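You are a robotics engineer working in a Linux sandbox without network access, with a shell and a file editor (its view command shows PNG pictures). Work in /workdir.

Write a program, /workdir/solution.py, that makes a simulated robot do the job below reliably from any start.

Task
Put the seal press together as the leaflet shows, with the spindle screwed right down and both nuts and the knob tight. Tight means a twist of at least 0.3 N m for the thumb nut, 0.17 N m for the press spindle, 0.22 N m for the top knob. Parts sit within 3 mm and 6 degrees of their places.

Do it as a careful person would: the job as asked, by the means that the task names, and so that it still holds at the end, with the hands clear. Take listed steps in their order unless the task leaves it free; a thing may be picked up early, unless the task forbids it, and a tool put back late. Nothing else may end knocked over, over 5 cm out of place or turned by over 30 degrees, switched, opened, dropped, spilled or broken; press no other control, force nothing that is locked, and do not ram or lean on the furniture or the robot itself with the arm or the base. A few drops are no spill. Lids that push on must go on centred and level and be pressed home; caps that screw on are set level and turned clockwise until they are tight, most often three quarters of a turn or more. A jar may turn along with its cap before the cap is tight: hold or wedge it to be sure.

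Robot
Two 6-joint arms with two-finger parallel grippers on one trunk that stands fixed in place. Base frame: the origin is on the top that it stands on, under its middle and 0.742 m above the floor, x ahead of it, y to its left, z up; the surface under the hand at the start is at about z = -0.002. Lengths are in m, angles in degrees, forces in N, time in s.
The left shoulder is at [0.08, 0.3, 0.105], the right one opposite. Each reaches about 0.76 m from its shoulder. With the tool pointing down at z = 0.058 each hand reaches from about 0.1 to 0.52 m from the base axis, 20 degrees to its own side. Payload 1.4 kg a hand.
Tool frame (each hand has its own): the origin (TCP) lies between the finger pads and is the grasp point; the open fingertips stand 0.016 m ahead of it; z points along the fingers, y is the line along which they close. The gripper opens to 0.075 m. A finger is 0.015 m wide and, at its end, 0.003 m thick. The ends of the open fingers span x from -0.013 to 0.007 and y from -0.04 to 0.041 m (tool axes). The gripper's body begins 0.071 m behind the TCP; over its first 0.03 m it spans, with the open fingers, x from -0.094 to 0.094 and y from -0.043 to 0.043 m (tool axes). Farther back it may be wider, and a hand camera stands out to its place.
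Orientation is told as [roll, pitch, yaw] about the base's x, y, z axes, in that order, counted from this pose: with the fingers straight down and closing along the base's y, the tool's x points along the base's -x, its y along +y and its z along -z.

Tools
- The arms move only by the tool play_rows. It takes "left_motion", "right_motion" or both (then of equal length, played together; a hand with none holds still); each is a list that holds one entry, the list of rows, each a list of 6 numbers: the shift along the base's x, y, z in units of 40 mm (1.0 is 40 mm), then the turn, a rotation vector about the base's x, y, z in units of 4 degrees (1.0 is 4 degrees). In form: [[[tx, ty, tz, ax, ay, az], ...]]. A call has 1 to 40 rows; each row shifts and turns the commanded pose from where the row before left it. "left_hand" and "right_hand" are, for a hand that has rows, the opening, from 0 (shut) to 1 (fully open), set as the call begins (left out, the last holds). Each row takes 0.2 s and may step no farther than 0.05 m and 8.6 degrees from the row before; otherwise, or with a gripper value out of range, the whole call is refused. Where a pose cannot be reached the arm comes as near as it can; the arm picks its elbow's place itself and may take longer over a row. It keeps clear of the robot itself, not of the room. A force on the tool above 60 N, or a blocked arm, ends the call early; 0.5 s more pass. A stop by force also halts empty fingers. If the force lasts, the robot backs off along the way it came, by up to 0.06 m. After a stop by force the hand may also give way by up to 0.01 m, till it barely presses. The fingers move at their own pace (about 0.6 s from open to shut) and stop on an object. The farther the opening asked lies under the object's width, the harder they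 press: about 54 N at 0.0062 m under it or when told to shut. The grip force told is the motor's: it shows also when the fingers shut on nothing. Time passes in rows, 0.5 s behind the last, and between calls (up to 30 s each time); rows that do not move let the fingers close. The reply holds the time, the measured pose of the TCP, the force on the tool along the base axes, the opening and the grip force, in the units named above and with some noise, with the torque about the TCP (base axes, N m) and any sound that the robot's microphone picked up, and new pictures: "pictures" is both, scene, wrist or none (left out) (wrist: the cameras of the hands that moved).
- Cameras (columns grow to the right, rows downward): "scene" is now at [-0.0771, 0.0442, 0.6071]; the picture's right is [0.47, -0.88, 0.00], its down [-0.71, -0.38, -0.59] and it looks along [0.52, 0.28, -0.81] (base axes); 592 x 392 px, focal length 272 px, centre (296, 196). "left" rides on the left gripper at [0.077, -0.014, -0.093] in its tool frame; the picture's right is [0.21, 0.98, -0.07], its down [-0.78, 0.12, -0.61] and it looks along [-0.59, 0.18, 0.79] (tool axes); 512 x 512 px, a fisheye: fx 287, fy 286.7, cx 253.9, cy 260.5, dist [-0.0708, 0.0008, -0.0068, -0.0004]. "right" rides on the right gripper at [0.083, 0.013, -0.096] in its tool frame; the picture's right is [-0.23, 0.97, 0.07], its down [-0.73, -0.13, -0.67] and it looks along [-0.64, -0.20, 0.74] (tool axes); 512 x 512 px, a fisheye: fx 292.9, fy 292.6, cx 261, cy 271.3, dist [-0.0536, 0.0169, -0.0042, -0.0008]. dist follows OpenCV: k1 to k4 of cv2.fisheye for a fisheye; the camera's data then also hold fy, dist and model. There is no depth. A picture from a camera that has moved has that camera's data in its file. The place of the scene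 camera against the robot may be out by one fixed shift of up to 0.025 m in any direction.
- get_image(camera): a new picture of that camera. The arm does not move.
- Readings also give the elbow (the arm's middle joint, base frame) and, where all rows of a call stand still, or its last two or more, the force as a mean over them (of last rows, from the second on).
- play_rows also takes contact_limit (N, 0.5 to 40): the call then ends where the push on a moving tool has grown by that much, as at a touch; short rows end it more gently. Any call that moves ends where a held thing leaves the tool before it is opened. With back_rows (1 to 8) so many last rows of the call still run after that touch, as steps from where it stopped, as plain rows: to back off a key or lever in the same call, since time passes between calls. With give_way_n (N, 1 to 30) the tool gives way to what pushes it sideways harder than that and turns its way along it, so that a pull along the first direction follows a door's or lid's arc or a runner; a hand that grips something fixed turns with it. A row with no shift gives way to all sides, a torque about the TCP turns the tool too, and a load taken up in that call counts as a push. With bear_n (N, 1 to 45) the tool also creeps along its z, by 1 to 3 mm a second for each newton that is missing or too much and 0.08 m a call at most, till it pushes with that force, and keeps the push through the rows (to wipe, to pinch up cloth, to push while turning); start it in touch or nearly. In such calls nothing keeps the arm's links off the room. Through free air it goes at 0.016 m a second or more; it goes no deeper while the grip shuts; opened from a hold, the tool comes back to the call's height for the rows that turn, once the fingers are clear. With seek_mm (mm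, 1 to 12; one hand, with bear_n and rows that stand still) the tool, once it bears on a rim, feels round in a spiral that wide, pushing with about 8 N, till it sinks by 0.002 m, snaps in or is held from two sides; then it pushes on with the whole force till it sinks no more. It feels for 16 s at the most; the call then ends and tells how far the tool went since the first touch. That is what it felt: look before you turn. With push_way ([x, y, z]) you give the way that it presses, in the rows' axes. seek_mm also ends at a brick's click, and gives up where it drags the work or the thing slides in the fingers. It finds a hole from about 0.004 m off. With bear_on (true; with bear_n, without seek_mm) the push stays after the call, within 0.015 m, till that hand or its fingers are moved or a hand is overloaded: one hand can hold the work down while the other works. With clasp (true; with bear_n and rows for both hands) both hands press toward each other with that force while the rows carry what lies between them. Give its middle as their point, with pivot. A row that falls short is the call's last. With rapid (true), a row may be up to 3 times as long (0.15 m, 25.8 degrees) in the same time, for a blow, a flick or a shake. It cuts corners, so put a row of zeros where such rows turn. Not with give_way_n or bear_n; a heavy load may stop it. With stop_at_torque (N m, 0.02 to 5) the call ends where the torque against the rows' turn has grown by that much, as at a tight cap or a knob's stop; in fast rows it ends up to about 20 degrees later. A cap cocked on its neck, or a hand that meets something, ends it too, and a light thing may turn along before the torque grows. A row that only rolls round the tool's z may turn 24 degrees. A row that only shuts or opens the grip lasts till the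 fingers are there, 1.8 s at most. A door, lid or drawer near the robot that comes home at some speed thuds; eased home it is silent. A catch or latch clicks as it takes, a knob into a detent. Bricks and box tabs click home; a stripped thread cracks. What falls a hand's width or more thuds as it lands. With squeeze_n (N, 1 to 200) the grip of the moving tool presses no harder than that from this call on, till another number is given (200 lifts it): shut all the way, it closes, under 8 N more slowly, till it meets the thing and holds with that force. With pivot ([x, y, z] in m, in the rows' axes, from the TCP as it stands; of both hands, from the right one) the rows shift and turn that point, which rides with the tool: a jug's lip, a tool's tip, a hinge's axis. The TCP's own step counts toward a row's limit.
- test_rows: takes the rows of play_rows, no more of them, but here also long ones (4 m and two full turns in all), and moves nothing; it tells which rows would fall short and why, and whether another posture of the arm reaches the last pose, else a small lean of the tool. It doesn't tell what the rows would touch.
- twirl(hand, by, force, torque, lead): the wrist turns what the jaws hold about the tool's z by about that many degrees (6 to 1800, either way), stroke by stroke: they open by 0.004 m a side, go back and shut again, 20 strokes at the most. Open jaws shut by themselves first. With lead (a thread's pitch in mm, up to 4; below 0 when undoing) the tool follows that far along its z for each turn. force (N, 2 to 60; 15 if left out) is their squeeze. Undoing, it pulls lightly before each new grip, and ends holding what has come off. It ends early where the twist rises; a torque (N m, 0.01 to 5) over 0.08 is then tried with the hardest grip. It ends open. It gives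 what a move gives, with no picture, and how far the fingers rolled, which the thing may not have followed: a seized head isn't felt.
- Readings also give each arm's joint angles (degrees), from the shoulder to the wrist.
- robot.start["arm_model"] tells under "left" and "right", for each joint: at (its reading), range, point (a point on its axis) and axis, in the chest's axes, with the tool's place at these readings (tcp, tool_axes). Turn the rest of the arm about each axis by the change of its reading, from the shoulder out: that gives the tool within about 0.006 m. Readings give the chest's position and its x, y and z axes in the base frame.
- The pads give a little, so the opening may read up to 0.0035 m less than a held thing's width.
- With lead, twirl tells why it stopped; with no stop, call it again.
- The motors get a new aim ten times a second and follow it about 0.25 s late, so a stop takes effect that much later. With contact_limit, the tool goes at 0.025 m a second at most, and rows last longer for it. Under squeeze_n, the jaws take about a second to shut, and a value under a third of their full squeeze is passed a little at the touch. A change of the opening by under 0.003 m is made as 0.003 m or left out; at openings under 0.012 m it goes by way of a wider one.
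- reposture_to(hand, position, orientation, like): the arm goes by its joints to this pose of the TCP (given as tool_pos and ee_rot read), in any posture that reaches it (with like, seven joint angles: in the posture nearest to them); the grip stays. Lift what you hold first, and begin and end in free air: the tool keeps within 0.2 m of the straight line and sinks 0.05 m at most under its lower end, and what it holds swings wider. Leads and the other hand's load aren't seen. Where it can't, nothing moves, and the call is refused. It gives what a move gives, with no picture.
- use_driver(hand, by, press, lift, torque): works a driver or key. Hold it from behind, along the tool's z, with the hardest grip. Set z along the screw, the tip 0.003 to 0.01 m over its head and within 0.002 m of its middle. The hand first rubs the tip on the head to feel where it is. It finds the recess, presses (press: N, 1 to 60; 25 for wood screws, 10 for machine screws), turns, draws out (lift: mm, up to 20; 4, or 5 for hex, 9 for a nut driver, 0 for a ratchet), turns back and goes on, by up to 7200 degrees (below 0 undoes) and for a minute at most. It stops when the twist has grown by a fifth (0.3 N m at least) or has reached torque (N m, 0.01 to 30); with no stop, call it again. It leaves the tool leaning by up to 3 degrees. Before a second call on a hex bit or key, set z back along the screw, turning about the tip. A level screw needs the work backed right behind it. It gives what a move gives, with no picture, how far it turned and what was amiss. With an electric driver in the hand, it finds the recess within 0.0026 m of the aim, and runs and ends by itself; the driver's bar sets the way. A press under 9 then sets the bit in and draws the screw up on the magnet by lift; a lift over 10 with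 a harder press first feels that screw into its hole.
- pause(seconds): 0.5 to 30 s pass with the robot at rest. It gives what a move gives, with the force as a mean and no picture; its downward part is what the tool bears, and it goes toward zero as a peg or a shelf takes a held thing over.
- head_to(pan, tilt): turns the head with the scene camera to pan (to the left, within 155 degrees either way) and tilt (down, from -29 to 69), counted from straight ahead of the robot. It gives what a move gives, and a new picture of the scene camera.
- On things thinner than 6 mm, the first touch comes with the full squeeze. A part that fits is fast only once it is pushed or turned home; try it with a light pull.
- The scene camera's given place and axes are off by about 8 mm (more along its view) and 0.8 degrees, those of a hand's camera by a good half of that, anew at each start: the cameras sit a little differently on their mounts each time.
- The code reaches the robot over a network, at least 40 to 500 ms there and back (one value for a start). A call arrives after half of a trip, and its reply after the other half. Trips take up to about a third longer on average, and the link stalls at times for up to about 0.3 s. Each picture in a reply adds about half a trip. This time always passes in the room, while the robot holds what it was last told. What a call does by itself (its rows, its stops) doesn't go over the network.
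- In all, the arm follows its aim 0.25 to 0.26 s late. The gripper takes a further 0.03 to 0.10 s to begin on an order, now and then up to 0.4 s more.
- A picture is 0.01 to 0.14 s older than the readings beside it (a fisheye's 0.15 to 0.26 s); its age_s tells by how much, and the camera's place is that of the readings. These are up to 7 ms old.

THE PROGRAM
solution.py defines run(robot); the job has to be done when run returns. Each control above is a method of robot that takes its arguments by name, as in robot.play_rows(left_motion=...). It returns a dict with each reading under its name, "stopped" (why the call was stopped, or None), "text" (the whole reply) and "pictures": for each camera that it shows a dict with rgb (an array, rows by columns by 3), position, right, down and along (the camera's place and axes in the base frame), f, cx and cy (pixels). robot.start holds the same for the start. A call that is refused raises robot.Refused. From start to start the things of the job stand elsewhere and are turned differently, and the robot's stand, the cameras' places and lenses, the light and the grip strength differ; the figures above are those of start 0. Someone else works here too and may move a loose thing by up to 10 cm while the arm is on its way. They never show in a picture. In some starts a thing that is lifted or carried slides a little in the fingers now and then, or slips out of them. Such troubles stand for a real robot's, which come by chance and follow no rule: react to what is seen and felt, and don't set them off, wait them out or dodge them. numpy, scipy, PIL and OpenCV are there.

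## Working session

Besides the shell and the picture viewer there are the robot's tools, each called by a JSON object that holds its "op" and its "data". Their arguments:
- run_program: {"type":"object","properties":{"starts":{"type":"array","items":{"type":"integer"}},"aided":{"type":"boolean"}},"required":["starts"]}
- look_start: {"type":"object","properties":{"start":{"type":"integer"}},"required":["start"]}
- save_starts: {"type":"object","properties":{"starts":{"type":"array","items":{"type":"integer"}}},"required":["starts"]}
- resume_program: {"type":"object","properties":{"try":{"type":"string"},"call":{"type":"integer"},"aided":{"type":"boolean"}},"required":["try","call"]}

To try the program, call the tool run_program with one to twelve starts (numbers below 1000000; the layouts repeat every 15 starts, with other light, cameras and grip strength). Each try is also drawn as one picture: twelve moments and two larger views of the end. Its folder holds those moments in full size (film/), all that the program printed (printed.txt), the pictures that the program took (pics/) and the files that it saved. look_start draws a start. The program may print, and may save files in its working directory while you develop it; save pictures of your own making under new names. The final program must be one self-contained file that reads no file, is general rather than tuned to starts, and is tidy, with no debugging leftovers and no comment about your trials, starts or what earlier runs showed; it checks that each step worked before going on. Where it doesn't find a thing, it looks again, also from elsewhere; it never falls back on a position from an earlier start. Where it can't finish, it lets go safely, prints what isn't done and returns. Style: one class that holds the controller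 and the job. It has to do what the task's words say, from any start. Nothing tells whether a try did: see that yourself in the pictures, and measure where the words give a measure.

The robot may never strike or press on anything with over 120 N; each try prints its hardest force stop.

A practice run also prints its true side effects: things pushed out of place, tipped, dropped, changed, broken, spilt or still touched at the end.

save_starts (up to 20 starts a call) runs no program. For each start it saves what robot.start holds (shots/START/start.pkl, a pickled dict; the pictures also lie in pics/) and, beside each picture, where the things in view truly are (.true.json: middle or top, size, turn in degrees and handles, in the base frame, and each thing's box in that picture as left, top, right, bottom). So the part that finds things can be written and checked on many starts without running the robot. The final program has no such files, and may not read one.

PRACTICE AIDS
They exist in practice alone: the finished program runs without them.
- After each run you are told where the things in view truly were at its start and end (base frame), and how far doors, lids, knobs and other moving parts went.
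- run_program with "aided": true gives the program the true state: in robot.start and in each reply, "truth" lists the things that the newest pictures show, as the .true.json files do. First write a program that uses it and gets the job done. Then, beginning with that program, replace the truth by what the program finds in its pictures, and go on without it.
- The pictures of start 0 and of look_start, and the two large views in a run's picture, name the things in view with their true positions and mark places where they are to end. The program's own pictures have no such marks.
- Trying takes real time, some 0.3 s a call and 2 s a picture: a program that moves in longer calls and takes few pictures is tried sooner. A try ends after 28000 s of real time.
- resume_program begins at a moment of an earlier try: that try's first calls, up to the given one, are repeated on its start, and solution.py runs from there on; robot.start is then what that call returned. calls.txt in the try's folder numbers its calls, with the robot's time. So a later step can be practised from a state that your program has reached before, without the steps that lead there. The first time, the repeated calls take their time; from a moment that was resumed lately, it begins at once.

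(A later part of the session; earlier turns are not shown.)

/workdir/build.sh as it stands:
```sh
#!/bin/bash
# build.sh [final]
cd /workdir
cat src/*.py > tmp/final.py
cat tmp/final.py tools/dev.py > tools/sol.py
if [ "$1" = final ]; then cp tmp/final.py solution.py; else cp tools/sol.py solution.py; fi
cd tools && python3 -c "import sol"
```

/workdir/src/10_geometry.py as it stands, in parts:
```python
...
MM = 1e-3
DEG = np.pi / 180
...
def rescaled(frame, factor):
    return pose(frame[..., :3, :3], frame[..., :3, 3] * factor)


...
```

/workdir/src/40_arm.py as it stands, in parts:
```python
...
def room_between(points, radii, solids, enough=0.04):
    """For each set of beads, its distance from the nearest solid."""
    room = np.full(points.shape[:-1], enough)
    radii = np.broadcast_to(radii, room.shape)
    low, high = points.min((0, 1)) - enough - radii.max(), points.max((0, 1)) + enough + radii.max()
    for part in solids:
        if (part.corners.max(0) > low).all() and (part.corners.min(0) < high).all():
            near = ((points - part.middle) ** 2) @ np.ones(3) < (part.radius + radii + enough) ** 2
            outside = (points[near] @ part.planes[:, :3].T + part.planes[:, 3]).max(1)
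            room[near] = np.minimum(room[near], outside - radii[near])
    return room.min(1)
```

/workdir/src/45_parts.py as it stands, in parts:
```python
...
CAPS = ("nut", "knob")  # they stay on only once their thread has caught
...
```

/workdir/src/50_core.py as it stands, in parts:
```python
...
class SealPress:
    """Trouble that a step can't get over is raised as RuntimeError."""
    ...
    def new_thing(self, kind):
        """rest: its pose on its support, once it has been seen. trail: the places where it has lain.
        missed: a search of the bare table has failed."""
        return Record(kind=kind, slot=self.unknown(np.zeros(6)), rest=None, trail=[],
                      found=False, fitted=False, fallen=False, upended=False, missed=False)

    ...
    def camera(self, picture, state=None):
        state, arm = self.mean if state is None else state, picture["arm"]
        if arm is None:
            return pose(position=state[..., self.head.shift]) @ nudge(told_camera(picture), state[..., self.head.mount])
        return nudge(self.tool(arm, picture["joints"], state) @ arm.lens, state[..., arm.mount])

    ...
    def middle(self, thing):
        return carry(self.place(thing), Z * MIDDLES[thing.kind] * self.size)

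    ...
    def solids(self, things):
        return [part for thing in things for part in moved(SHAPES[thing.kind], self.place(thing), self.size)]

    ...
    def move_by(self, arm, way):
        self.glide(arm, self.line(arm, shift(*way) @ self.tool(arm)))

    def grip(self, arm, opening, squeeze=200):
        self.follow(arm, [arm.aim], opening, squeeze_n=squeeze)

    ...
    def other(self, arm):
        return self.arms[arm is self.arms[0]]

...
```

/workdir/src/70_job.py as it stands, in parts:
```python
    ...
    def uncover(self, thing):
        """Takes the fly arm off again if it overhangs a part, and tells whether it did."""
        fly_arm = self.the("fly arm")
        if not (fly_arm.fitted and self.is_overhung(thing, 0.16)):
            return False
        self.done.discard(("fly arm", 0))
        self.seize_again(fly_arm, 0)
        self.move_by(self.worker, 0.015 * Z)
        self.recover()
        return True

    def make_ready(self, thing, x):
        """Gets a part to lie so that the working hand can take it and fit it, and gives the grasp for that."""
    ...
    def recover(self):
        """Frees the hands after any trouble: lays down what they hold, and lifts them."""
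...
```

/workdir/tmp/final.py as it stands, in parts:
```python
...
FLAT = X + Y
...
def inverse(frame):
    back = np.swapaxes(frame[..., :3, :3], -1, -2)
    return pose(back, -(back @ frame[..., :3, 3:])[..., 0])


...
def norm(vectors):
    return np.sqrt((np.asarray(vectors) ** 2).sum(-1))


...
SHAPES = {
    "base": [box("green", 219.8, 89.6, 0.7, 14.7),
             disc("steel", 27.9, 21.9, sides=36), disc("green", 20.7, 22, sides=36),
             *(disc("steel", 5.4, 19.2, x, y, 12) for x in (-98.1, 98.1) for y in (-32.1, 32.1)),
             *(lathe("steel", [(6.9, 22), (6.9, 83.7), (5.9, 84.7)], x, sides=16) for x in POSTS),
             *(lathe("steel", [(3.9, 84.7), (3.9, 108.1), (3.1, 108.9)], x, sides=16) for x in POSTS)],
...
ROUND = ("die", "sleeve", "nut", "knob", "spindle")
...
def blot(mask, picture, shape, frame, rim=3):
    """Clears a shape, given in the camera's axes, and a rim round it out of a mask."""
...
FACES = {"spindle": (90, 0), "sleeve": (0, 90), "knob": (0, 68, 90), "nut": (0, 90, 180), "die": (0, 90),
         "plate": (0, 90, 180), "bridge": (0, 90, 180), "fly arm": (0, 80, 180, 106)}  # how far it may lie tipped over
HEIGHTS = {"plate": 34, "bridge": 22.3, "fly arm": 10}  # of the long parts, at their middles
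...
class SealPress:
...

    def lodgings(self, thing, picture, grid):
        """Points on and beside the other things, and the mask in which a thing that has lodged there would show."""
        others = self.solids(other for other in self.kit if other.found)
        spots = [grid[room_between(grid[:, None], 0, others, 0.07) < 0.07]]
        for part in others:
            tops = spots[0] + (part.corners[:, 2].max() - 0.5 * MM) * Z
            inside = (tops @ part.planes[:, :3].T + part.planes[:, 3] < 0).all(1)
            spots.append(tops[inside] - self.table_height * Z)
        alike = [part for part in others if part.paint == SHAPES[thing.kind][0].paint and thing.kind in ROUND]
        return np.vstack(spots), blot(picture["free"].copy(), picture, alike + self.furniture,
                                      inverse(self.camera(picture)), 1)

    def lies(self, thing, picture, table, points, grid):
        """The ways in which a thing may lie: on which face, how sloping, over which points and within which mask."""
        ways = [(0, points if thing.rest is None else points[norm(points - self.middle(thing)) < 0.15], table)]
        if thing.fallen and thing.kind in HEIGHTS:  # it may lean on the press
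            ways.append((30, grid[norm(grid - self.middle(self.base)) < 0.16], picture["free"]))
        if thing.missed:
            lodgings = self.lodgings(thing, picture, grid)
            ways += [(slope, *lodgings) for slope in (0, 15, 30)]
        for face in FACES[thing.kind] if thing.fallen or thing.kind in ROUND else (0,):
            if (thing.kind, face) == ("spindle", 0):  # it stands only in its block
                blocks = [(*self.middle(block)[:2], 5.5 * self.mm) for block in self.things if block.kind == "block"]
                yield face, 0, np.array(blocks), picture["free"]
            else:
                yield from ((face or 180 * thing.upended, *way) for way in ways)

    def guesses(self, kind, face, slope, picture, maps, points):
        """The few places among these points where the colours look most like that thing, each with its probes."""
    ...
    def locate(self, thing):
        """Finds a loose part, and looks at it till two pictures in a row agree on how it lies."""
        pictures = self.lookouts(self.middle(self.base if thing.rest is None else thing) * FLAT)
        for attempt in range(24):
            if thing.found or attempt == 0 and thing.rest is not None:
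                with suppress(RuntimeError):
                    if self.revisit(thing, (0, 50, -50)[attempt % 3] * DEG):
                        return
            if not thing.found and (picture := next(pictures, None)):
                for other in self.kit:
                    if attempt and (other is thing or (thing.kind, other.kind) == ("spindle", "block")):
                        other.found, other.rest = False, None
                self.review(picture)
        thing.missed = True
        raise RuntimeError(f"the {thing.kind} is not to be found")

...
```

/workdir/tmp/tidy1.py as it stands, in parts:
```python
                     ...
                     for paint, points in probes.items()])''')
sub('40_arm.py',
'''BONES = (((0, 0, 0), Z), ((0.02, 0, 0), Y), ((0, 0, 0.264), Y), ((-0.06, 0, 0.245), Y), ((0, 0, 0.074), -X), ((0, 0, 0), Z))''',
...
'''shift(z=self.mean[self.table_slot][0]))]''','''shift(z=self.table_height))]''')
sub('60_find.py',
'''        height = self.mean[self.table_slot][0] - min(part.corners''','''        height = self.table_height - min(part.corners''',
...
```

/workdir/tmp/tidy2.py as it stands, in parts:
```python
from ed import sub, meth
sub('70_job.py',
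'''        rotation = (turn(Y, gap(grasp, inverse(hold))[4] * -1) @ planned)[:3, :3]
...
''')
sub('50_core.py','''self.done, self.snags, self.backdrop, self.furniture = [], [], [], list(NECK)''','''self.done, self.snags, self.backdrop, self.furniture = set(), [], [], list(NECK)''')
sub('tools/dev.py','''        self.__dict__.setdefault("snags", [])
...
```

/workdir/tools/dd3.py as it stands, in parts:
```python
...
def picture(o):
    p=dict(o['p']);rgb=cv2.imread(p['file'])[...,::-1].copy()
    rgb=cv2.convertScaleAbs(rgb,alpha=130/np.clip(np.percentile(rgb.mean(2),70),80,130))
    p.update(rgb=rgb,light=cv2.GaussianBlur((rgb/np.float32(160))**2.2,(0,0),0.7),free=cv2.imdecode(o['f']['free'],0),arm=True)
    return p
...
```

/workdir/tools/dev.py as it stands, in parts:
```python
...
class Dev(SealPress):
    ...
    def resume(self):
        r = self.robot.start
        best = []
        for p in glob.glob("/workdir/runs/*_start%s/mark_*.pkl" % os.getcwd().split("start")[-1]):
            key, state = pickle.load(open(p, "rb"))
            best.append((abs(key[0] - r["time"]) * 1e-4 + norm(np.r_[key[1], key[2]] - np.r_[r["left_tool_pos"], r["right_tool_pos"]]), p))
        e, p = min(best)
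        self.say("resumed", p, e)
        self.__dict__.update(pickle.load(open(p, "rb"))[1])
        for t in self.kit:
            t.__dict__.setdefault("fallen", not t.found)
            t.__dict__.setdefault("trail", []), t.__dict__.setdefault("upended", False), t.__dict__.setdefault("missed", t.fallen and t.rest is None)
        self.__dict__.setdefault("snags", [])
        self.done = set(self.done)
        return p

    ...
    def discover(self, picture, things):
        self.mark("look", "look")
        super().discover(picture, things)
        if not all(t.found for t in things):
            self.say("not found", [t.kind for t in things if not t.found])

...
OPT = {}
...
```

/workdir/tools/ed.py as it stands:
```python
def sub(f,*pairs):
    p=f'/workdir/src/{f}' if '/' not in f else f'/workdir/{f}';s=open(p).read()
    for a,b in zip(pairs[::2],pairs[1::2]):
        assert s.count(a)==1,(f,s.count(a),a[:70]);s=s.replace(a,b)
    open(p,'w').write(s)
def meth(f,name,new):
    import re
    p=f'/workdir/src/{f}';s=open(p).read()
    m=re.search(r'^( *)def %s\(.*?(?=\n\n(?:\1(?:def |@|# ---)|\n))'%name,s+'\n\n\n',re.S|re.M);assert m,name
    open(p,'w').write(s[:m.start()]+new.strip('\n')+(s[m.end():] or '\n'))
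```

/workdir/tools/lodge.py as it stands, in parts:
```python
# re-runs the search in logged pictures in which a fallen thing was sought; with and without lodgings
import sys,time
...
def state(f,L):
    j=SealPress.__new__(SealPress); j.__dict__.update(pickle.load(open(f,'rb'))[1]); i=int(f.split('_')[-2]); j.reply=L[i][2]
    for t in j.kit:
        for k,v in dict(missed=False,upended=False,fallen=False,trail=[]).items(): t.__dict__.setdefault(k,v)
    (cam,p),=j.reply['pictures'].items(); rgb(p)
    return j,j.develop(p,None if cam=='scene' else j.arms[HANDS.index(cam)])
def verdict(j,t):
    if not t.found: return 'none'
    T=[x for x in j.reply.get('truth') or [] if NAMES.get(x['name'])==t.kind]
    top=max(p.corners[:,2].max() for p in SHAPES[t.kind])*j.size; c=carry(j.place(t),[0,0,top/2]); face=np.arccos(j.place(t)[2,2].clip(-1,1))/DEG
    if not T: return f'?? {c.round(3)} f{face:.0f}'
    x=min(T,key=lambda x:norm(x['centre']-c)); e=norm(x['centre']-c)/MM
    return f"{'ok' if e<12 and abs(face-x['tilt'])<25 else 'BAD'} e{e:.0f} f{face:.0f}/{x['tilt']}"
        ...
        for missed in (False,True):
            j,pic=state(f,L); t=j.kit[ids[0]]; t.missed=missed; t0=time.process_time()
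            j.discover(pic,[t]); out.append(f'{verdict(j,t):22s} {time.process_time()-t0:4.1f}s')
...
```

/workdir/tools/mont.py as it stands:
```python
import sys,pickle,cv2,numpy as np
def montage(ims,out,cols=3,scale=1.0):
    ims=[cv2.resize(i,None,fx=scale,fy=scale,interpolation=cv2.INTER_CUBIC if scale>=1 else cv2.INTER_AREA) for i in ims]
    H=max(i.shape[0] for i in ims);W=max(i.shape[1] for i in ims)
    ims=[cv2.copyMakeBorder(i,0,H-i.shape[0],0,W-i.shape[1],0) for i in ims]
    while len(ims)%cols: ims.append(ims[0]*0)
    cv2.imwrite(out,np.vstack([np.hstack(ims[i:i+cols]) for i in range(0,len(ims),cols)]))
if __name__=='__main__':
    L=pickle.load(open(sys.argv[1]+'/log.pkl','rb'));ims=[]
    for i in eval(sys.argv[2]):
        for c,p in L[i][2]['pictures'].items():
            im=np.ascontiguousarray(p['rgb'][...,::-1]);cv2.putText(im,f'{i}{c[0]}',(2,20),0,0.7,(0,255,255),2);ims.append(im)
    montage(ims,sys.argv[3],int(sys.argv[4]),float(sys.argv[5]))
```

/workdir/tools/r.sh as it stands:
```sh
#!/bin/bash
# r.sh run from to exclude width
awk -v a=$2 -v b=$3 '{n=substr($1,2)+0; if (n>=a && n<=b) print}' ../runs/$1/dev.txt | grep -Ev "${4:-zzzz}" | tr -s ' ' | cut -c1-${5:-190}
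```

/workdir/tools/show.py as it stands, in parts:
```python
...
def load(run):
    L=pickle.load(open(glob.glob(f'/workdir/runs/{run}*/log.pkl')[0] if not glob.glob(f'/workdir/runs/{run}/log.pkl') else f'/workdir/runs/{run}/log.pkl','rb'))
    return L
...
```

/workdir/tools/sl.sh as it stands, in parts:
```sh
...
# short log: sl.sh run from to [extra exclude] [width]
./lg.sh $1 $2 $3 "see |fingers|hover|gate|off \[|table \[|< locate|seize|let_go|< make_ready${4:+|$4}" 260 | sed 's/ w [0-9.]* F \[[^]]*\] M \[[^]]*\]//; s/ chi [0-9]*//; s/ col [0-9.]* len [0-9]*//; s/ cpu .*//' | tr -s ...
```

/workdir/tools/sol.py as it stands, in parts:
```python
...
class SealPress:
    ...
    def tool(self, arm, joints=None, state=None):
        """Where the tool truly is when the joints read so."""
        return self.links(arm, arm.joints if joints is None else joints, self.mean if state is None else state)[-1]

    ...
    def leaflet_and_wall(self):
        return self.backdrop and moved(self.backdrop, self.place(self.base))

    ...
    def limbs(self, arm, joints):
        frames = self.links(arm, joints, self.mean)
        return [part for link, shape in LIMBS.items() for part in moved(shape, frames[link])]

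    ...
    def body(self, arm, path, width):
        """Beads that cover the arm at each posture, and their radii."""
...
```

```bash
cd /workdir/tools && export OMP_NUM_THREADS=1 OPENBLAS_NUM_THREADS=1; cat > lodge2.py <<'E'
from lodge import *
run=sys.argv[1];L=load(run)
inner=SealPress.judge
def judge(s,kind,pic,*a):
    m,place,fit=inner(s,kind,pic,*a)
    if fit is not None and hasattr(fit,'colours') and fit.score>0.6:
        P=s.camera(pic)@rescaled(fit.frame,s.size)
        print(f'   m {m:5.2f} face {np.arccos(place[2,2].clip(-1,1))/DEG:4.0f} sc {fit.score:.2f} col {fit.colours.min():.2f} sh {fit.shown:.2f} len {fit.length.sum():.0f}',(place[:3,3]/MM).round(),'->',(P[:3,3]/MM).round())
    return m,place,fit
SealPress.judge=judge
for i in sys.argv[2:]:
    j,pic=state(f'/workdir/runs/{run}/look_{int(i):04d}_look.pkl',L)
    t=[t for t in j.kit if t.fallen and not t.found][0];t.missed=True
    j.discover(pic,[t]);print(i,verdict(j,t))
E
timeout 300 python lodge2.py 060_start196 479 481 485 2>&1 | cut -c1-140 | head -70
```

```text
   m 10.66 face    0 sc 0.91 col 0.73 sh 1.00 len 138 [ 312. -272.   -1.] -> [ 306. -271.    6.]
   m  0.00 face    0 sc 0.79 col 0.06 sh 0.91 len 78 [ 484. -196.   -1.] -> [ 468. -197.  -13.]
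   m  0.00 face    0 sc 0.71 col 0.02 sh 1.00 len 89 [352. -72.  -1.] -> [355. -93. -11.]
   m  9.56 face   15 sc 0.86 col 0.76 sh 1.00 len 139 [ 310. -275.    1.] -> [ 307. -273.    8.]
   m  7.95 face   15 sc 0.80 col 0.73 sh 1.00 len 139 [ 306. -269.    1.] -> [ 305. -269.    9.]
   m  0.00 face   15 sc 0.62 col 0.17 sh 0.78 len 71 [ 463. -201.   16.] -> [ 445. -199.    7.]
   m  7.94 face   30 sc 0.86 col 0.74 sh 1.00 len 139 [ 314. -271.    3.] -> [ 311. -270.   11.]
   m  6.30 face   30 sc 0.79 col 0.72 sh 1.00 len 137 [ 302. -273.    3.] -> [ 305. -272.    5.]
   m  0.00 face   30 sc 0.62 col 0.24 sh 1.00 len 124 [ 362. -125.  111.] -> [ 366. -121.  115.]
   m  0.00 face   90 sc 0.70 col 0.66 sh 1.00 len 159 [ 295. -261.   14.] -> [ 298. -271.   18.]
   m  0.00 face   90 sc 0.76 col 0.62 sh 1.00 len 132 [ 313. -275.   14.] -> [ 318. -270.   18.]
   m  0.00 face  105 sc 0.69 col 0.50 sh 1.00 len 163 [ 308. -287.   18.] -> [ 299. -275.   19.]
   m  0.00 face  105 sc 0.65 col 0.55 sh 1.00 len 160 [ 308. -265.   18.] -> [ 301. -268.   15.]
   m  0.00 face  120 sc 0.63 col 0.48 sh 1.00 len 174 [ 305. -286.   30.] -> [ 298. -279.   29.]
   m  0.00 face  120 sc 0.66 col 0.60 sh 1.00 len 179 [ 303. -266.   30.] -> [ 297. -263.   30.]
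   m  7.14 face  180 sc 0.73 col 0.65 sh 1.00 len 178 [ 308. -272.   26.] -> [ 306. -271.   29.]
   m  0.00 face  165 sc 0.65 col 0.66 sh 1.00 len 178 [ 313. -269.   19.] -> [ 306. -269.   30.]
   m  0.00 face  165 sc 0.64 col 0.63 sh 1.00 len 178 [ 311. -275.   19.] -> [ 305. -274.   29.]
   m  0.00 face  150 sc 0.68 col 0.70 sh 1.00 len 163 [ 317. -270.   21.] -> [ 315. -270.   25.]
   m  0.00 face  150 sc 0.68 col 0.56 sh 1.00 len 181 [ 307. -274.   21.] -> [ 299. -272.   30.]
   m  0.00 face  150 sc 0.63 col 0.24 sh 0.99 len 85 [ 494. -211.   35.] -> [ 498. -196.   41.]
479 ok e10 f0/0
   m  8.25 face    0 sc 0.80 col 0.78 sh 1.00 len 100 [ 308. -272.   -1.] -> [ 314. -271.   -9.]
   m  9.13 face   15 sc 0.83 col 0.81 sh 1.00 len 101 [ 307. -275.    1.] -> [ 312. -274.   -8.]
   m 10.34 face   15 sc 0.89 col 0.78 sh 1.00 len 101 [ 309. -269.    1.] -> [ 315. -269.   -7.]
   m  8.33 face   30 sc 0.89 col 0.81 sh 1.00 len 101 [ 308. -278.    3.] -> [ 311. -277.   -2.]
   m  7.41 face   30 sc 0.86 col 0.77 sh 1.00 len 101 [ 308. -266.    3.] -> [ 313. -266.   -5.]
   m  0.00 face   30 sc 0.61 col 0.63 sh 1.00 len 62 [ 598. -264.    3.] -> [ 590. -266.   -6.]
   m  0.00 face   90 sc 0.64 col 0.31 sh 0.61 len 65 [ 222. -170.   14.] -> [ 219. -166.   14.]
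   m  0.00 face  105 sc 0.65 col 0.58 sh 1.00 len 61 [ 603. -264.   18.] -> [ 607. -267.   19.]
   m  5.87 face  105 sc 0.77 col 0.44 sh 1.00 len 127 [ 302. -266.   18.] -> [ 299. -271.   17.]
   m  0.00 face  120 sc 0.64 col 0.57 sh 1.00 len 57 [ 602. -261.   20.] -> [ 604. -267.   21.]
   m  0.00 face  120 sc 0.64 col 0.54 sh 1.00 len 132 [ 316. -278.   30.] -> [ 302. -280.   36.]
   m  6.99 face  120 sc 0.81 col 0.44 sh 1.00 len 130 [ 300. -266.   30.] -> [ 300. -271.   16.]
   m  0.00 face  180 sc 0.70 col 0.59 sh 1.00 len 137 [ 308. -272.   26.] -> [ 307. -271.   27.]
   m  7.18 face  165 sc 0.72 col 0.63 sh 1.00 len 127 [ 315. -273.   19.] -> [ 317. -273.   13.]
   m  6.47 face  165 sc 0.71 col 0.57 sh 0.99 len 129 [ 309. -271.   19.] -> [ 310. -271.   15.]
   m  0.00 face  150 sc 0.72 col 0.65 sh 1.00 len 127 [ 318. -270.   21.] -> [ 316. -271.   21.]
   m  0.00 face  150 sc 0.74 col 0.52 sh 1.00 len 129 [ 306. -274.   21.] -> [ 309. -275.   11.]
481 ok e12 f15/0
   m  9.78 face    0 sc 0.87 col 0.78 sh 1.00 len 99 [ 308. -268.   -1.] -> [ 307. -270.    5.]
   m  8.80 face   15 sc 0.82 col 0.81 sh 1.00 len 100 [ 309. -271.    1.] -> [ 308. -273.    7.]
   m  9.37 face   15 sc 0.85 col 0.78 sh 1.00 len 99 [ 307. -265.    1.] -> [ 306. -268.    6.]
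   m  6.64 face   30 sc 0.83 col 0.80 sh 1.00 len 99 [ 310. -273.    3.] -> [ 310. -274.    8.]
   m  6.62 face   30 sc 0.83 col 0.75 sh 1.00 len 100 [ 306. -263.    3.] -> [ 305. -266.    8.]
   m  0.00 face   90 sc 0.76 col 0.74 sh 1.00 len 114 [ 298. -274.   14.] -> [ 303. -274.   13.]
   m  7.40 face   90 sc 0.90 col 0.75 sh 1.00 len 91 [ 318. -262.   14.] -> [ 318. -260.   14.]
   m  6.71 face   90 sc 0.87 col 0.75 sh 1.00 len 92 [ 304. -288.   14.] -> [ 318. -262.   15.]
   m  0.00 face   90 sc 0.71 col 0.73 sh 1.00 len 113 [ 280. -288.   14.] -> [ 301. -274.   14.]
   m  0.00 face  105 sc 0.64 col 0.57 sh 1.00 len 122 [ 311. -287.   18.] -> [ 303. -284.   27.]
   m  0.00 face  105 sc 0.67 col 0.13 sh 1.00 len 67 [ 463. -183.   18.] -> [ 462. -188.   11.]
   m  0.00 face  105 sc 0.82 col 0.12 sh 0.81 len 56 [362. -90.  18.] -> [353. -92.  14.]
   m  0.00 face  120 sc 0.75 col 0.57 sh 1.00 len 128 [ 319. -279.   20.] -> [ 303. -283.   29.]
   m  0.00 face  120 sc 0.64 col 0.53 sh 1.00 len 126 [ 305. -265.   20.] -> [ 296. -271.   26.]
   m  0.00 face  180 sc 0.70 col 0.61 sh 1.00 len 127 [ 308. -268.   26.] -> [ 306. -271.   29.]
   m  0.00 face  165 sc 0.65 col 0.62 sh 1.00 len 126 [ 315. -269.   19.] -> [ 308. -273.   28.]
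   m  0.00 face  165 sc 0.65 col 0.60 sh 1.00 len 127 [ 309. -267.   19.] -> [ 304. -270.   26.]
   m  0.00 face  150 sc 0.74 col 0.67 sh 1.00 len 114 [ 313. -268.   31.] -> [ 313. -264.   24.]
   m  0.00 face  150 sc 0.66 col 0.57 sh 1.00 len 130 [ 303. -276.   31.] -> [ 299. -276.   33.]
485 BAD e13 f0/0
```

```bash
cd /workdir/tools && export OMP_NUM_THREADS=1 OPENBLAS_NUM_THREADS=1 && python - <<'E'
from ed import *
meth('60_find.py','lodgings','''
    def lodgings(self, thing, picture, grid):
        """Points on and beside the other things, and the mask in which a thing that has lodged there would show."""
        others, level = self.solids(other for other in self.kit if other.found), self.table_height * Z
        spots = [level + grid[room_between(grid[:, None], 0, others, 0.07) < 0.07]]
        for part in others:
            tops = spots[0] * FLAT + (part.corners[:, 2].max() - 1.5 * MM) * Z
            spots.append(tops[(tops @ part.planes[:, :3].T + part.planes[:, 3] < 0).all(1)] + 1.5 * MM * Z)
        spots = np.vstack(spots)
        alike = [part for part in others if part.paint == SHAPES[thing.kind][0].paint and thing.kind in ROUND]
        mask = blot(picture["free"].copy(), picture, alike + self.furniture, inverse(self.camera(picture)), 1)
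        return spots[room_between(spots[:, None] + 0.012 * Z, 0.01, others) > 0] - level, mask
''')
meth('60_find.py','lies','''
    def lies(self, thing, picture, table, points, grid):
        """The ways in which a thing may lie: on which face, how sloping, over which points and within which mask."""
        ways = [(0, points if thing.rest is None else points[norm(points - self.middle(thing)) < 0.15], table)]
        if thing.misses and picture["arm"]:
            lodgings = self.lodgings(thing, picture, grid)
            ways += [(slope, *lodgings) for slope in ((0, 15, 30) if thing.kind in HEIGHTS else (0,))]
        elif thing.fallen and thing.kind in HEIGHTS:  # it may lean on the press
            ways.append((30, grid[norm(grid - self.middle(self.base)) < 0.16], picture["free"]))
        for face in FACES[thing.kind] if thing.fallen or thing.misses or thing.kind in ROUND else (0,):
            if (thing.kind, face) == ("spindle", 0):  # it stands only in its block
                blocks = [(*self.middle(block)[:2], 5.5 * self.mm) for block in self.things if block.kind == "block"]
                yield face, 0, np.array(blocks), picture["free"]
            else:
                yield from ((face or 180 * thing.upended, *way) for way in ways)
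''')
sub('60_find.py','thing.missed = True','thing.misses += 1')
sub('50_core.py','missed=False','misses=0','missed: a search of the bare table has failed.','misses: how many searches for it have failed.')
sub('40_arm.py','''    low, high = points.min((0, 1)) - enough - radii.max(), points.max((0, 1)) + enough + radii.max()
''','''    margin = enough + radii.max(initial=0)
    low, high = points.min((0, 1), initial=np.inf) - margin, points.max((0, 1), initial=-np.inf) + margin
''')
sub('70_job.py','''                self.recover()
        raise RuntimeError(f"the {thing.kind} could not be fitted")''','''                self.recover()
            if thing.misses > 5:
                break
        raise RuntimeError(f"the {thing.kind} could not be fitted")''')
sub('tools/dev.py','t.__dict__.setdefault("missed", t.fallen and t.rest is None)','t.__dict__.setdefault("misses", int(t.fallen and t.rest is None))')
E
sed -i 's/missed=False/misses=0/; s/t\.missed=missed/t.misses=int(missed)/; s/t\.missed=True/t.misses=1/' lodge.py lodge2.py
cd ..; ./build.sh; awk 'length>120' tmp/final.py; cd tools; timeout 300 python lodge2.py 060_start196 479 481 483 485 2>&1 | grep -v "m  0.00" | cut -c1-140 | head -40
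```

```text
   m 10.74 face    0 sc 0.92 col 0.73 sh 1.00 len 138 [ 308. -272.   10.] -> [ 306. -271.    7.]
   m  6.92 face  180 sc 0.72 col 0.65 sh 1.00 len 178 [ 308. -272.   27.] -> [ 306. -271.   29.]
479 ok e5 f0/0
   m 10.73 face    0 sc 0.90 col 0.80 sh 1.00 len 107 [ 308. -272.   10.] -> [ 306. -271.    5.]
   m  6.76 face  180 sc 0.71 col 0.59 sh 1.00 len 138 [ 308. -272.   27.] -> [ 307. -271.   27.]
481 ok e5 f0/0
483 none
   m  9.95 face    0 sc 0.88 col 0.78 sh 1.00 len 100 [ 308. -272.   10.] -> [ 306. -271.    7.]
   m  5.58 face   90 sc 0.81 col 0.76 sh 1.00 len 97 [ 298. -266.   25.] -> [ 308. -263.   26.]
   m  6.58 face  180 sc 0.70 col 0.61 sh 1.00 len 127 [ 308. -268.   27.] -> [ 306. -271.   28.]
485 ok e5 f0/0
```

```bash
cd /workdir && echo 'OPT.update(steps=7)' >> tools/opt.py && cat tools/opt.py && ./build.sh
```

```text
OPT.update(trace="locate make_ready take seize put_down shove turn_over staging drag bring set_on seize_again uncover hover pass_gate push_home start_thread is_fast screw_down tighten height_on_seat let_go")
OPT.update(steps=7)
```

{"op": "resume_program", "data": {"try": "060_start196", "call": 510, "aided": true}}

```text
start 196: the program ran to its end; ended at 1133 s after 91 calls; force stops 0; side effects: none; picture: runs/061_start196/film.png
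truly, at the start (base frame, m): counter die middle [0.079, 0.157, 0.009], turned 40.0 degrees; spring sleeve middle [0.565, -0.179, 0.017], turned 21.0 degrees; spring sleeve middle [0.189, -0.006, 0.017], turned 43.0 degrees; die plate middle [0.686, -0.294, 0.017], turned 41.0 degrees; press bridge middle [0.246, 0.065, 0.011], turned -41.0 degrees; fly arm middle [0.318, -0.29, 0.013], turned -78.0 degrees; thumb nut middle [0.469, -0.275, 0.008], turned -36.0 degrees; thumb nut middle [0.516, -0.345, 0.008], turned -39.0 degrees; press spindle middle [0.519, -0.103, 0.016], turned -153.0 degrees; top knob middle [0.198, -0.162, 0.014], turned -78.0 degrees; spindle block middle [0.556, -0.268, 0.018], turned -26.0 degrees; leaflet middle [0.59, 0.079, 0.141], turned -45.0 degrees
truly, at the end (base frame, m): counter die middle [0.386, -0.164, 0.026], turned -17.0 degrees; spring sleeve middle [0.434, -0.209, 0.041], turned 21.0 degrees; spring sleeve middle [0.337, -0.12, 0.041], turned 122.0 degrees; die plate middle [0.386, -0.164, 0.062], turned -43.0 degrees; press bridge middle [0.386, -0.165, 0.1], turned 136.0 degrees; fly arm middle [0.318, -0.29, 0.013], turned -78.0 degrees; thumb nut middle [0.434, -0.209, 0.116], turned -70.0 degrees; thumb nut middle [0.338, -0.119, 0.116], turned -56.0 degrees; press spindle middle [0.519, -0.103, 0.016], turned -153.0 degrees; top knob middle [0.198, -0.162, 0.014], turned -78.0 degrees; spindle block middle [0.556, -0.268, 0.018], turned -26.0 degrees; leaflet middle [0.59, 0.079, 0.141], turned -45.0 degrees
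ck (most recent call last):
  File "solution.py", line 2217, in run
    job.work()
    ~~~~~~~~^^
  File "solution.py", line 1987, in work
    self.step(*self.open_steps()[0])
    ~~~~~~~~~^^^^^^^^^^^^^^^^^^^^^^^
  File "solution.py", line 2128, in step
    raise KeyboardInterrupt
KeyboardInterrupt
```

```bash
cd /workdir && sed -i '/steps=7/d' tools/opt.py && cp tools/opt.py tmp/opt_clean.py && cat >> tools/opt.py <<'E'
_start = int(os.getcwd().split("start")[-1]) if "start" in os.getcwd() else 0
_drops = {189: ["die", "sleeve", "nut"], 192: ["sleeve", "nut"], 201: ["die", "nut", "knob"], 197: ["sleeve", "nut", "knob"]}.get(_start, [])
OPT.update(steps=99 if "knob" in _drops else 6)
_rng = np.random.default_rng(_start)
def _set_on(self, thing, seat, inner=Dev.set_on):
    if thing.kind in _drops:
        _drops.remove(thing.kind)
        arm, B = self.worker, self.place(self.base)
        x = {"die": 25, "sleeve": -np.sign(seat[0, 3]) * -22, "nut": -np.sign(seat[0, 3]) * 28, "knob": 30}[thing.kind]
        y = {"die": 25, "sleeve": 15, "nut": 0, "knob": 0}[thing.kind] * _rng.choice([-1, 1]) + (30 * _rng.choice([-1, 1]) if _start in (192, 197) and thing.kind in CAPS else 0)
        self.move_by(arm, B[:3, :2] @ [x, y] * MM)
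        self.grip(arm, arm.width + 0.012)
        self.move_by(arm, 0.03 * Z)
        self.grip(arm, 0)
        raise RuntimeError("practice drop of the " + thing.kind)
    return inner(self, thing, seat)
Dev.set_on = _set_on
E
./build.sh
```

```text
(no output)
```

{"op": "run_program", "data": {"starts": [189,192,197,201], "aided": true}}

```text
start 189: the program ran to its end; ended at 884 s after 512 calls; force stops 0; side effects: none; picture: runs/062_start189/film.png
truly, at the start (base frame, m): counter die middle [0.137, 0.217, 0.001], turned -115.0 degrees; spring sleeve middle [0.322, 0.116, 0.009], turned -2.0 degrees; spring sleeve middle [0.178, -0.019, 0.009], turned 123.0 degrees; die plate middle [0.363, 0.521, 0.009], turned -5.0 degrees; press bridge middle [0.672, 0.302, 0.003], turned 101.0 degrees; fly arm middle [0.181, 0.356, 0.006], turned -49.0 degrees; thumb nut middle [0.297, 0.418, 0.0], turned 141.0 degrees; thumb nut middle [0.128, 0.07, 0.0], turned -145.0 degrees; press spindle middle [0.394, 0.113, 0.008], turned 157.0 degrees; top knob middle [0.439, 0.325, 0.006], turned 68.0 degrees; leaflet middle [0.537, 0.022, 0.115], turned -137.0 degrees; spindle block middle [0.209, 0.074, 0.01], turned -145.0 degrees
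truly, at the end (base frame, m): counter die middle [0.333, 0.231, 0.017], turned -160.0 degrees; spring sleeve middle [0.359, 0.097, 0.004], turned -13.0 degrees; spring sleeve middle [0.178, -0.019, 0.009], turned 123.0 degrees; die plate middle [0.363, 0.521, 0.009], turned -5.0 degrees; press bridge middle [0.672, 0.302, 0.003], turned 101.0 degrees; fly arm middle [0.181, 0.356, 0.006], turned -49.0 degrees; thumb nut middle [0.297, 0.418, 0.0], turned 141.0 degrees; thumb nut middle [0.128, 0.07, 0.0], turned -145.0 degrees; press spindle middle [0.397, 0.12, 0.008], turned 68.0 degrees; top knob middle [0.439, 0.325, 0.006], turned 68.0 degrees; spindle block middle [0.207, 0.072, 0.01], turned -147.0 degrees
Trouble: practice drop of the die.
Trouble: the die is not to be found.
Trouble: practice drop of the sleeve.
Trouble: no clear way for the arm.
Trouble: no clear way for the arm.
Trouble: no clear way for the arm.
Trouble: no clear way for the arm.
Trouble: no clear way for the arm.
Trouble: no clear way for the arm.
Trouble: no clear way for the arm.
Trouble: no clear way for the arm.
Trouble: no clear way for the arm.
Trouble: no clear way for the arm.
Trouble: no clear way for the arm.
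Trouble: no clear way for the arm.
Trouble: no clear way for the arm.
Trouble: no clear way for the arm.
Trouble: no clear way for the arm.
Trouble: no clear way for the arm.
Trouble: no clear way for the arm.
Trouble: no clear way for the arm.
Trouble: no clear way for the arm.
Stopped: the sleeve could not be fitted. Not done: sleeve, sleeve, plate, bridge, nut, nut, spindle, fly arm, knob

start 192: the program ran to its end; ended at 741 s after 520 calls; force stops 0; side effects: none; picture: runs/062_start192/film.png
truly, at the start (base frame, m): counter die middle [0.521, -0.504, 0.005], turned 30.0 degrees; spring sleeve middle [0.174, 0.084, 0.013], turned -28.0 degrees; die plate middle [0.448, -0.115, 0.013], turned -54.0 degrees; press bridge middle [0.165, -0.096, 0.007], turned -152.0 degrees; fly arm middle [0.738, -0.32, 0.01], turned -104.0 degrees; thumb nut middle [0.258, -0.364, 0.004], turned 70.0 degrees; thumb nut middle [0.07, 0.048, 0.004], turned -2.0 degrees; press spindle middle [0.518, -0.441, 0.012], turned -71.0 degrees; top knob middle [0.256, 0.004, 0.01], turned 149.0 degrees; spindle block middle [0.534, -0.35, 0.014], turned -71.0 degrees; leaflet middle [0.587, -0.007, 0.133], turned -54.0 degrees
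truly, at the end (base frame, m): counter die middle [0.355, -0.21, 0.021], turned 81.0 degrees; spring sleeve middle [0.317, -0.163, 0.035], turned -176.0 degrees; die plate middle [0.355, -0.21, 0.055], turned -51.0 degrees; press bridge middle [0.355, -0.21, 0.09], turned 129.0 degrees; fly arm middle [0.738, -0.32, 0.01], turned -104.0 degrees; thumb nut middle [0.394, -0.257, 0.105], turned -157.0 degrees; thumb nut middle [0.07, 0.048, 0.004], turned -2.0 degrees; press spindle middle [0.518, -0.441, 0.012], turned -71.0 degrees; top knob middle [0.256, 0.004, 0.01], turned 149.0 degrees; spindle block middle [0.534, -0.35, 0.014], turned -71.0 degrees; leaflet middle [0.587, -0.007, 0.133], turned -54.0 degrees
Trouble: practice drop of the sleeve.
Trouble: practice drop of the nut.
ck (most recent call last):
  File "solution.py", line 2217, in run
    job.work()
    ~~~~~~~~^^
  File "solution.py", line 1987, in work
    self.step(*self.open_steps()[0])
    ~~~~~~~~~^^^^^^^^^^^^^^^^^^^^^^^
  File "solution.py", line 2128, in step
    raise KeyboardInterrupt
KeyboardInterrupt

start 197: the program ran to its end; ended at 2582 s after 1153 calls; force stops 0; side effects: none; picture: runs/062_start197/film.png
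truly, at the start (base frame, m): counter die middle [0.285, -0.45, 0.0], turned -60.0 degrees; spring sleeve middle [0.129, 0.124, 0.008], turned 12.0 degrees; spring sleeve middle [0.202, -0.15, 0.008], turned 24.0 degrees; die plate middle [0.205, 0.199, 0.008], turned -66.0 degrees; press bridge middle [0.407, 0.152, 0.002], turned 68.0 degrees; fly arm middle [0.435, -0.304, 0.004], turned -74.0 degrees; thumb nut middle [0.182, -0.206, -0.001], turned -84.0 degrees; thumb nut middle [0.217, -0.393, -0.001], turned -99.0 degrees; press spindle middle [0.275, -0.291, 0.006], turned 162.0 degrees; top knob middle [0.329, -0.026, 0.005], turned 150.0 degrees; spindle block middle [0.322, -0.36, 0.008], turned -39.0 degrees; leaflet middle [0.59, -0.272, 0.126], turned -86.0 degrees
truly, at the end (base frame, m): counter die middle [0.28, -0.162, 0.016], turned 13.0 degrees; spring sleeve middle [0.281, -0.103, 0.029], turned -7.0 degrees; spring sleeve middle [0.281, -0.223, 0.029], turned 81.0 degrees; die plate middle [0.282, -0.163, 0.049], turned -90.0 degrees; press bridge middle [0.281, -0.164, 0.084], turned 90.0 degrees; fly arm middle [0.281, -0.163, 0.128], turned 22.0 degrees; thumb nut middle [0.281, -0.223, 0.098], turned 140.0 degrees; thumb nut middle [0.281, -0.102, 0.098], turned 173.0 degrees; press spindle middle [0.281, -0.164, 0.099], turned -67.0 degrees; top knob middle [0.281, -0.164, 0.138], turned -119.0 degrees; spindle block middle [0.322, -0.36, 0.008], turned -39.0 degrees; leaflet middle [0.59, -0.272, 0.126], turned -86.0 degrees
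Trouble: the right arm stopped in row 5 (right hand): the held thing left the tool; the commanded pose is now the measured one.
Trouble: the die is not where it was.
Trouble: practice drop of the sleeve.
Trouble: the sleeve is not to be found.
Trouble: practice drop of the nut.
Trouble: the nut is not to be found.
Trouble: the nut is not to be found.
Trouble: the nut is not to be found.
Trouble: practice drop of the knob.
The seal press is put together.

start 201: the program ran to its end; ended at 2116 s after 1053 calls; force stops 0; side effects: none; picture: runs/062_start201/film.png
truly, at the start (base frame, m): counter die middle [0.391, 0.502, 0.002], turned -108.0 degrees; spring sleeve middle [0.128, 0.117, 0.009], turned 46.0 degrees; spring sleeve middle [0.246, -0.142, 0.009], turned 171.0 degrees; die plate middle [0.119, 0.528, 0.009], turned 140.0 degrees; press bridge middle [0.198, 0.405, 0.004], turned 167.0 degrees; fly arm middle [0.37, 0.152, 0.006], turned 125.0 degrees; thumb nut middle [0.132, -0.017, 0.001], turned -54.0 degrees; thumb nut middle [0.246, 0.011, 0.001], turned 98.0 degrees; press spindle middle [0.325, -0.035, 0.03], turned -30.0 degrees; top knob middle [0.396, 0.306, 0.006], turned 93.0 degrees; leaflet middle [0.599, 0.12, 0.135], turned -88.0 degrees; spindle block middle [0.325, -0.035, 0.01], turned -55.0 degrees
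truly, at the end (base frame, m): counter die middle [0.263, 0.192, 0.017], turned 165.0 degrees; spring sleeve middle [0.262, 0.133, 0.03], turned 63.0 degrees; spring sleeve middle [0.263, 0.251, 0.03], turned -82.0 degrees; die plate middle [0.262, 0.192, 0.049], turned -91.0 degrees; press bridge middle [0.263, 0.192, 0.084], turned 89.0 degrees; fly arm middle [0.263, 0.192, 0.127], turned 29.0 degrees; thumb nut middle [0.263, 0.251, 0.098], turned 117.0 degrees; thumb nut middle [0.262, 0.133, 0.098], turned -71.0 degrees; press spindle middle [0.263, 0.192, 0.099], turned -61.0 degrees; top knob middle [0.263, 0.192, 0.137], turned 145.0 degrees; spindle block middle [0.327, -0.037, 0.01], turned -55.0 degrees
Trouble: practice drop of the die.
Trouble: the die is not to be found.
Trouble: the plate is not where it was.
Trouble: practice drop of the nut.
Trouble: the nut is not to be found.
Trouble: practice drop of the knob.
Trouble: the knob is not to be found.
Trouble: the knob is not to be found.
The seal press is put together.
```

```bash
cd /workdir/tools; n=$(grep "TROUBLE no clear" ../runs/062_start189/dev.txt | head -1 | sed 's/\[\([0-9]*\).*/\1/'); m=$(grep "TROUBLE practice drop of the sleeve" ../runs/062_start189/dev.txt | head -1 | sed 's/\[\([0-9]*\).*/\1/'); ./r.sh 062_start189 $m $((n+12)) "see |hover|height_on|MARK" 260 | sed 's/ w [0-9.]* F/ F/; s/M \[[^]]*\] //' | cut -c1-190 | head -64
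```

```text
[181 350s] !!! TROUBLE practice drop of the sleeve @ fit>_set_on
[196 366s] > make_ready sleeve -62
[196 366s] > locate sleeve
[202 373s] FOUND sleeve True face 90 sc 0.92 col 0.80 len 138 chi 5 [363. 105. 6.] err [1.7 0.4 2.4] true [0.359 0.097 0.004] yaw -13.0 tilt 90
[202 373s] FOUND spindle True face 90 sc 0.66 col 0.39 len 227 chi 0 [392. 124. 11.] err [1.9 0.4 2.8] true [0.397 0.12 0.008] yaw 68.0 tilt 90
[204 381s] FOUND sleeve True face 90 sc 0.93 col 0.81 len 164 chi 18 [361. 91. 5.] err [3. 2. 1.4] true [0.359 0.097 0.004] yaw -13.0 tilt 90
[206 389s] FOUND sleeve True face 90 sc 0.93 col 0.75 len 169 chi 0 [359. 91. 7.] err [2. 1.7 2.9] true [0.359 0.097 0.004] yaw -13.0 tilt 90
[206 389s] < locate None F [-2.2 3.2 -0.9] tcp [361. 91. 93.3] [0.359 0.097 0.004] yaw -13.0 tilt 90
[206 389s] > staging sleeve -62
[206 389s] < staging (right,[-4. 0. 28.5],[233.4 -68.9 -5.4]) F [-2.2 3.2 -0.9] tcp [361. 91. 93.3] [0.359 0.097 0.004] yaw -13.0 tilt 90
[207 396s] !!! TROUBLE no clear way for the arm @ fit>prepare>make_ready>train>view>travel
[215 405s] > make_ready sleeve -62
[215 405s] > locate sleeve
```

```bash
cd /workdir/tools; export OMP_NUM_THREADS=1 OPENBLAS_NUM_THREADS=1; cat > ncw.py <<'E'
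import sys
import sol
sys.modules['solution']=sol
from replay import *
run='062_start189';L=load(run)
for f in sorted(glob.glob(f'/workdir/runs/{run}/mark_*recovered.pkl'))[2:8]:
    j=SealPress.__new__(SealPress); j.__dict__.update(pickle.load(open(f,'rb'))[1])
    arm=j.arms[1];pts,rad=j.body(arm,[arm.joints],arm.width);out=[]
    for name,S in [('leaflet',j.leaflet_and_wall()[:1]),('wall',j.leaflet_and_wall()[1:]),('furn',j.furniture),('other',j.limbs(j.arms[0],j.arms[0].parking))]:
        x=room_between(pts[0][:,None],rad[:,None],S,0.3); out.append((float(round(x.min()/MM,1)),name,int(x.argmin())))
    print(f[-22:],(arm.joints/DEG).round(),j.tool(arm)[:3,3].round(2),out)
print([ (i,list(l[2]['pictures'])) for i,l in enumerate(L[:20]) if l[2]['pictures']])
E
python ncw.py; python show.py 062_start189 "[0,3,202]" 1 - 3 1
```

```text
ark_0196_recovered.pkl [-30. -40. 108.  86.  -1.   1.] [ 0.17 -0.36  0.22] [(267.4, 'leaflet', 80), (-2.0, 'wall', 13), (23.6, 'furn', 0), (300.0, 'other', 0)]
ark_0215_recovered.pkl [-31. -40. 108.  86.   1.  -1.] [ 0.17 -0.36  0.22] [(265.1, 'leaflet', 80), (-2.0, 'wall', 13), (23.5, 'furn', 0), (300.0, 'other', 0)]
ark_0230_recovered.pkl [-29. -39. 108.  86.  -0.   1.] [ 0.17 -0.36  0.22] [(264.8, 'leaflet', 80), (-3.3, 'wall', 13), (24.8, 'furn', 0), (300.0, 'other', 0)]
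ark_0245_recovered.pkl [-31. -39. 108.  86.   0.  -0.] [ 0.17 -0.36  0.22] [(267.3, 'leaflet', 80), (-2.0, 'wall', 13), (23.8, 'furn', 0), (300.0, 'other', 0)]
ark_0260_recovered.pkl [-30. -39. 107.  86.  -0.   0.] [ 0.17 -0.36  0.22] [(265.8, 'leaflet', 80), (-4.2, 'wall', 13), (25.2, 'furn', 0), (300.0, 'other', 0)]
ark_0275_recovered.pkl [-31. -40. 108.  86.   1.  -1.] [ 0.17 -0.36  0.22] [(266.7, 'leaflet', 80), (0.1, 'wall', 13), (23.1, 'furn', 0), (300.0, 'other', 0)]
[(0, ['scene', 'right', 'left']), (3, ['scene']), (5, ['left']), (7, ['left']), (9, ['left']), (11, ['left']), (13, ['left']), (15, ['left']), (17, ['scene']), (19, ['left'])]
```

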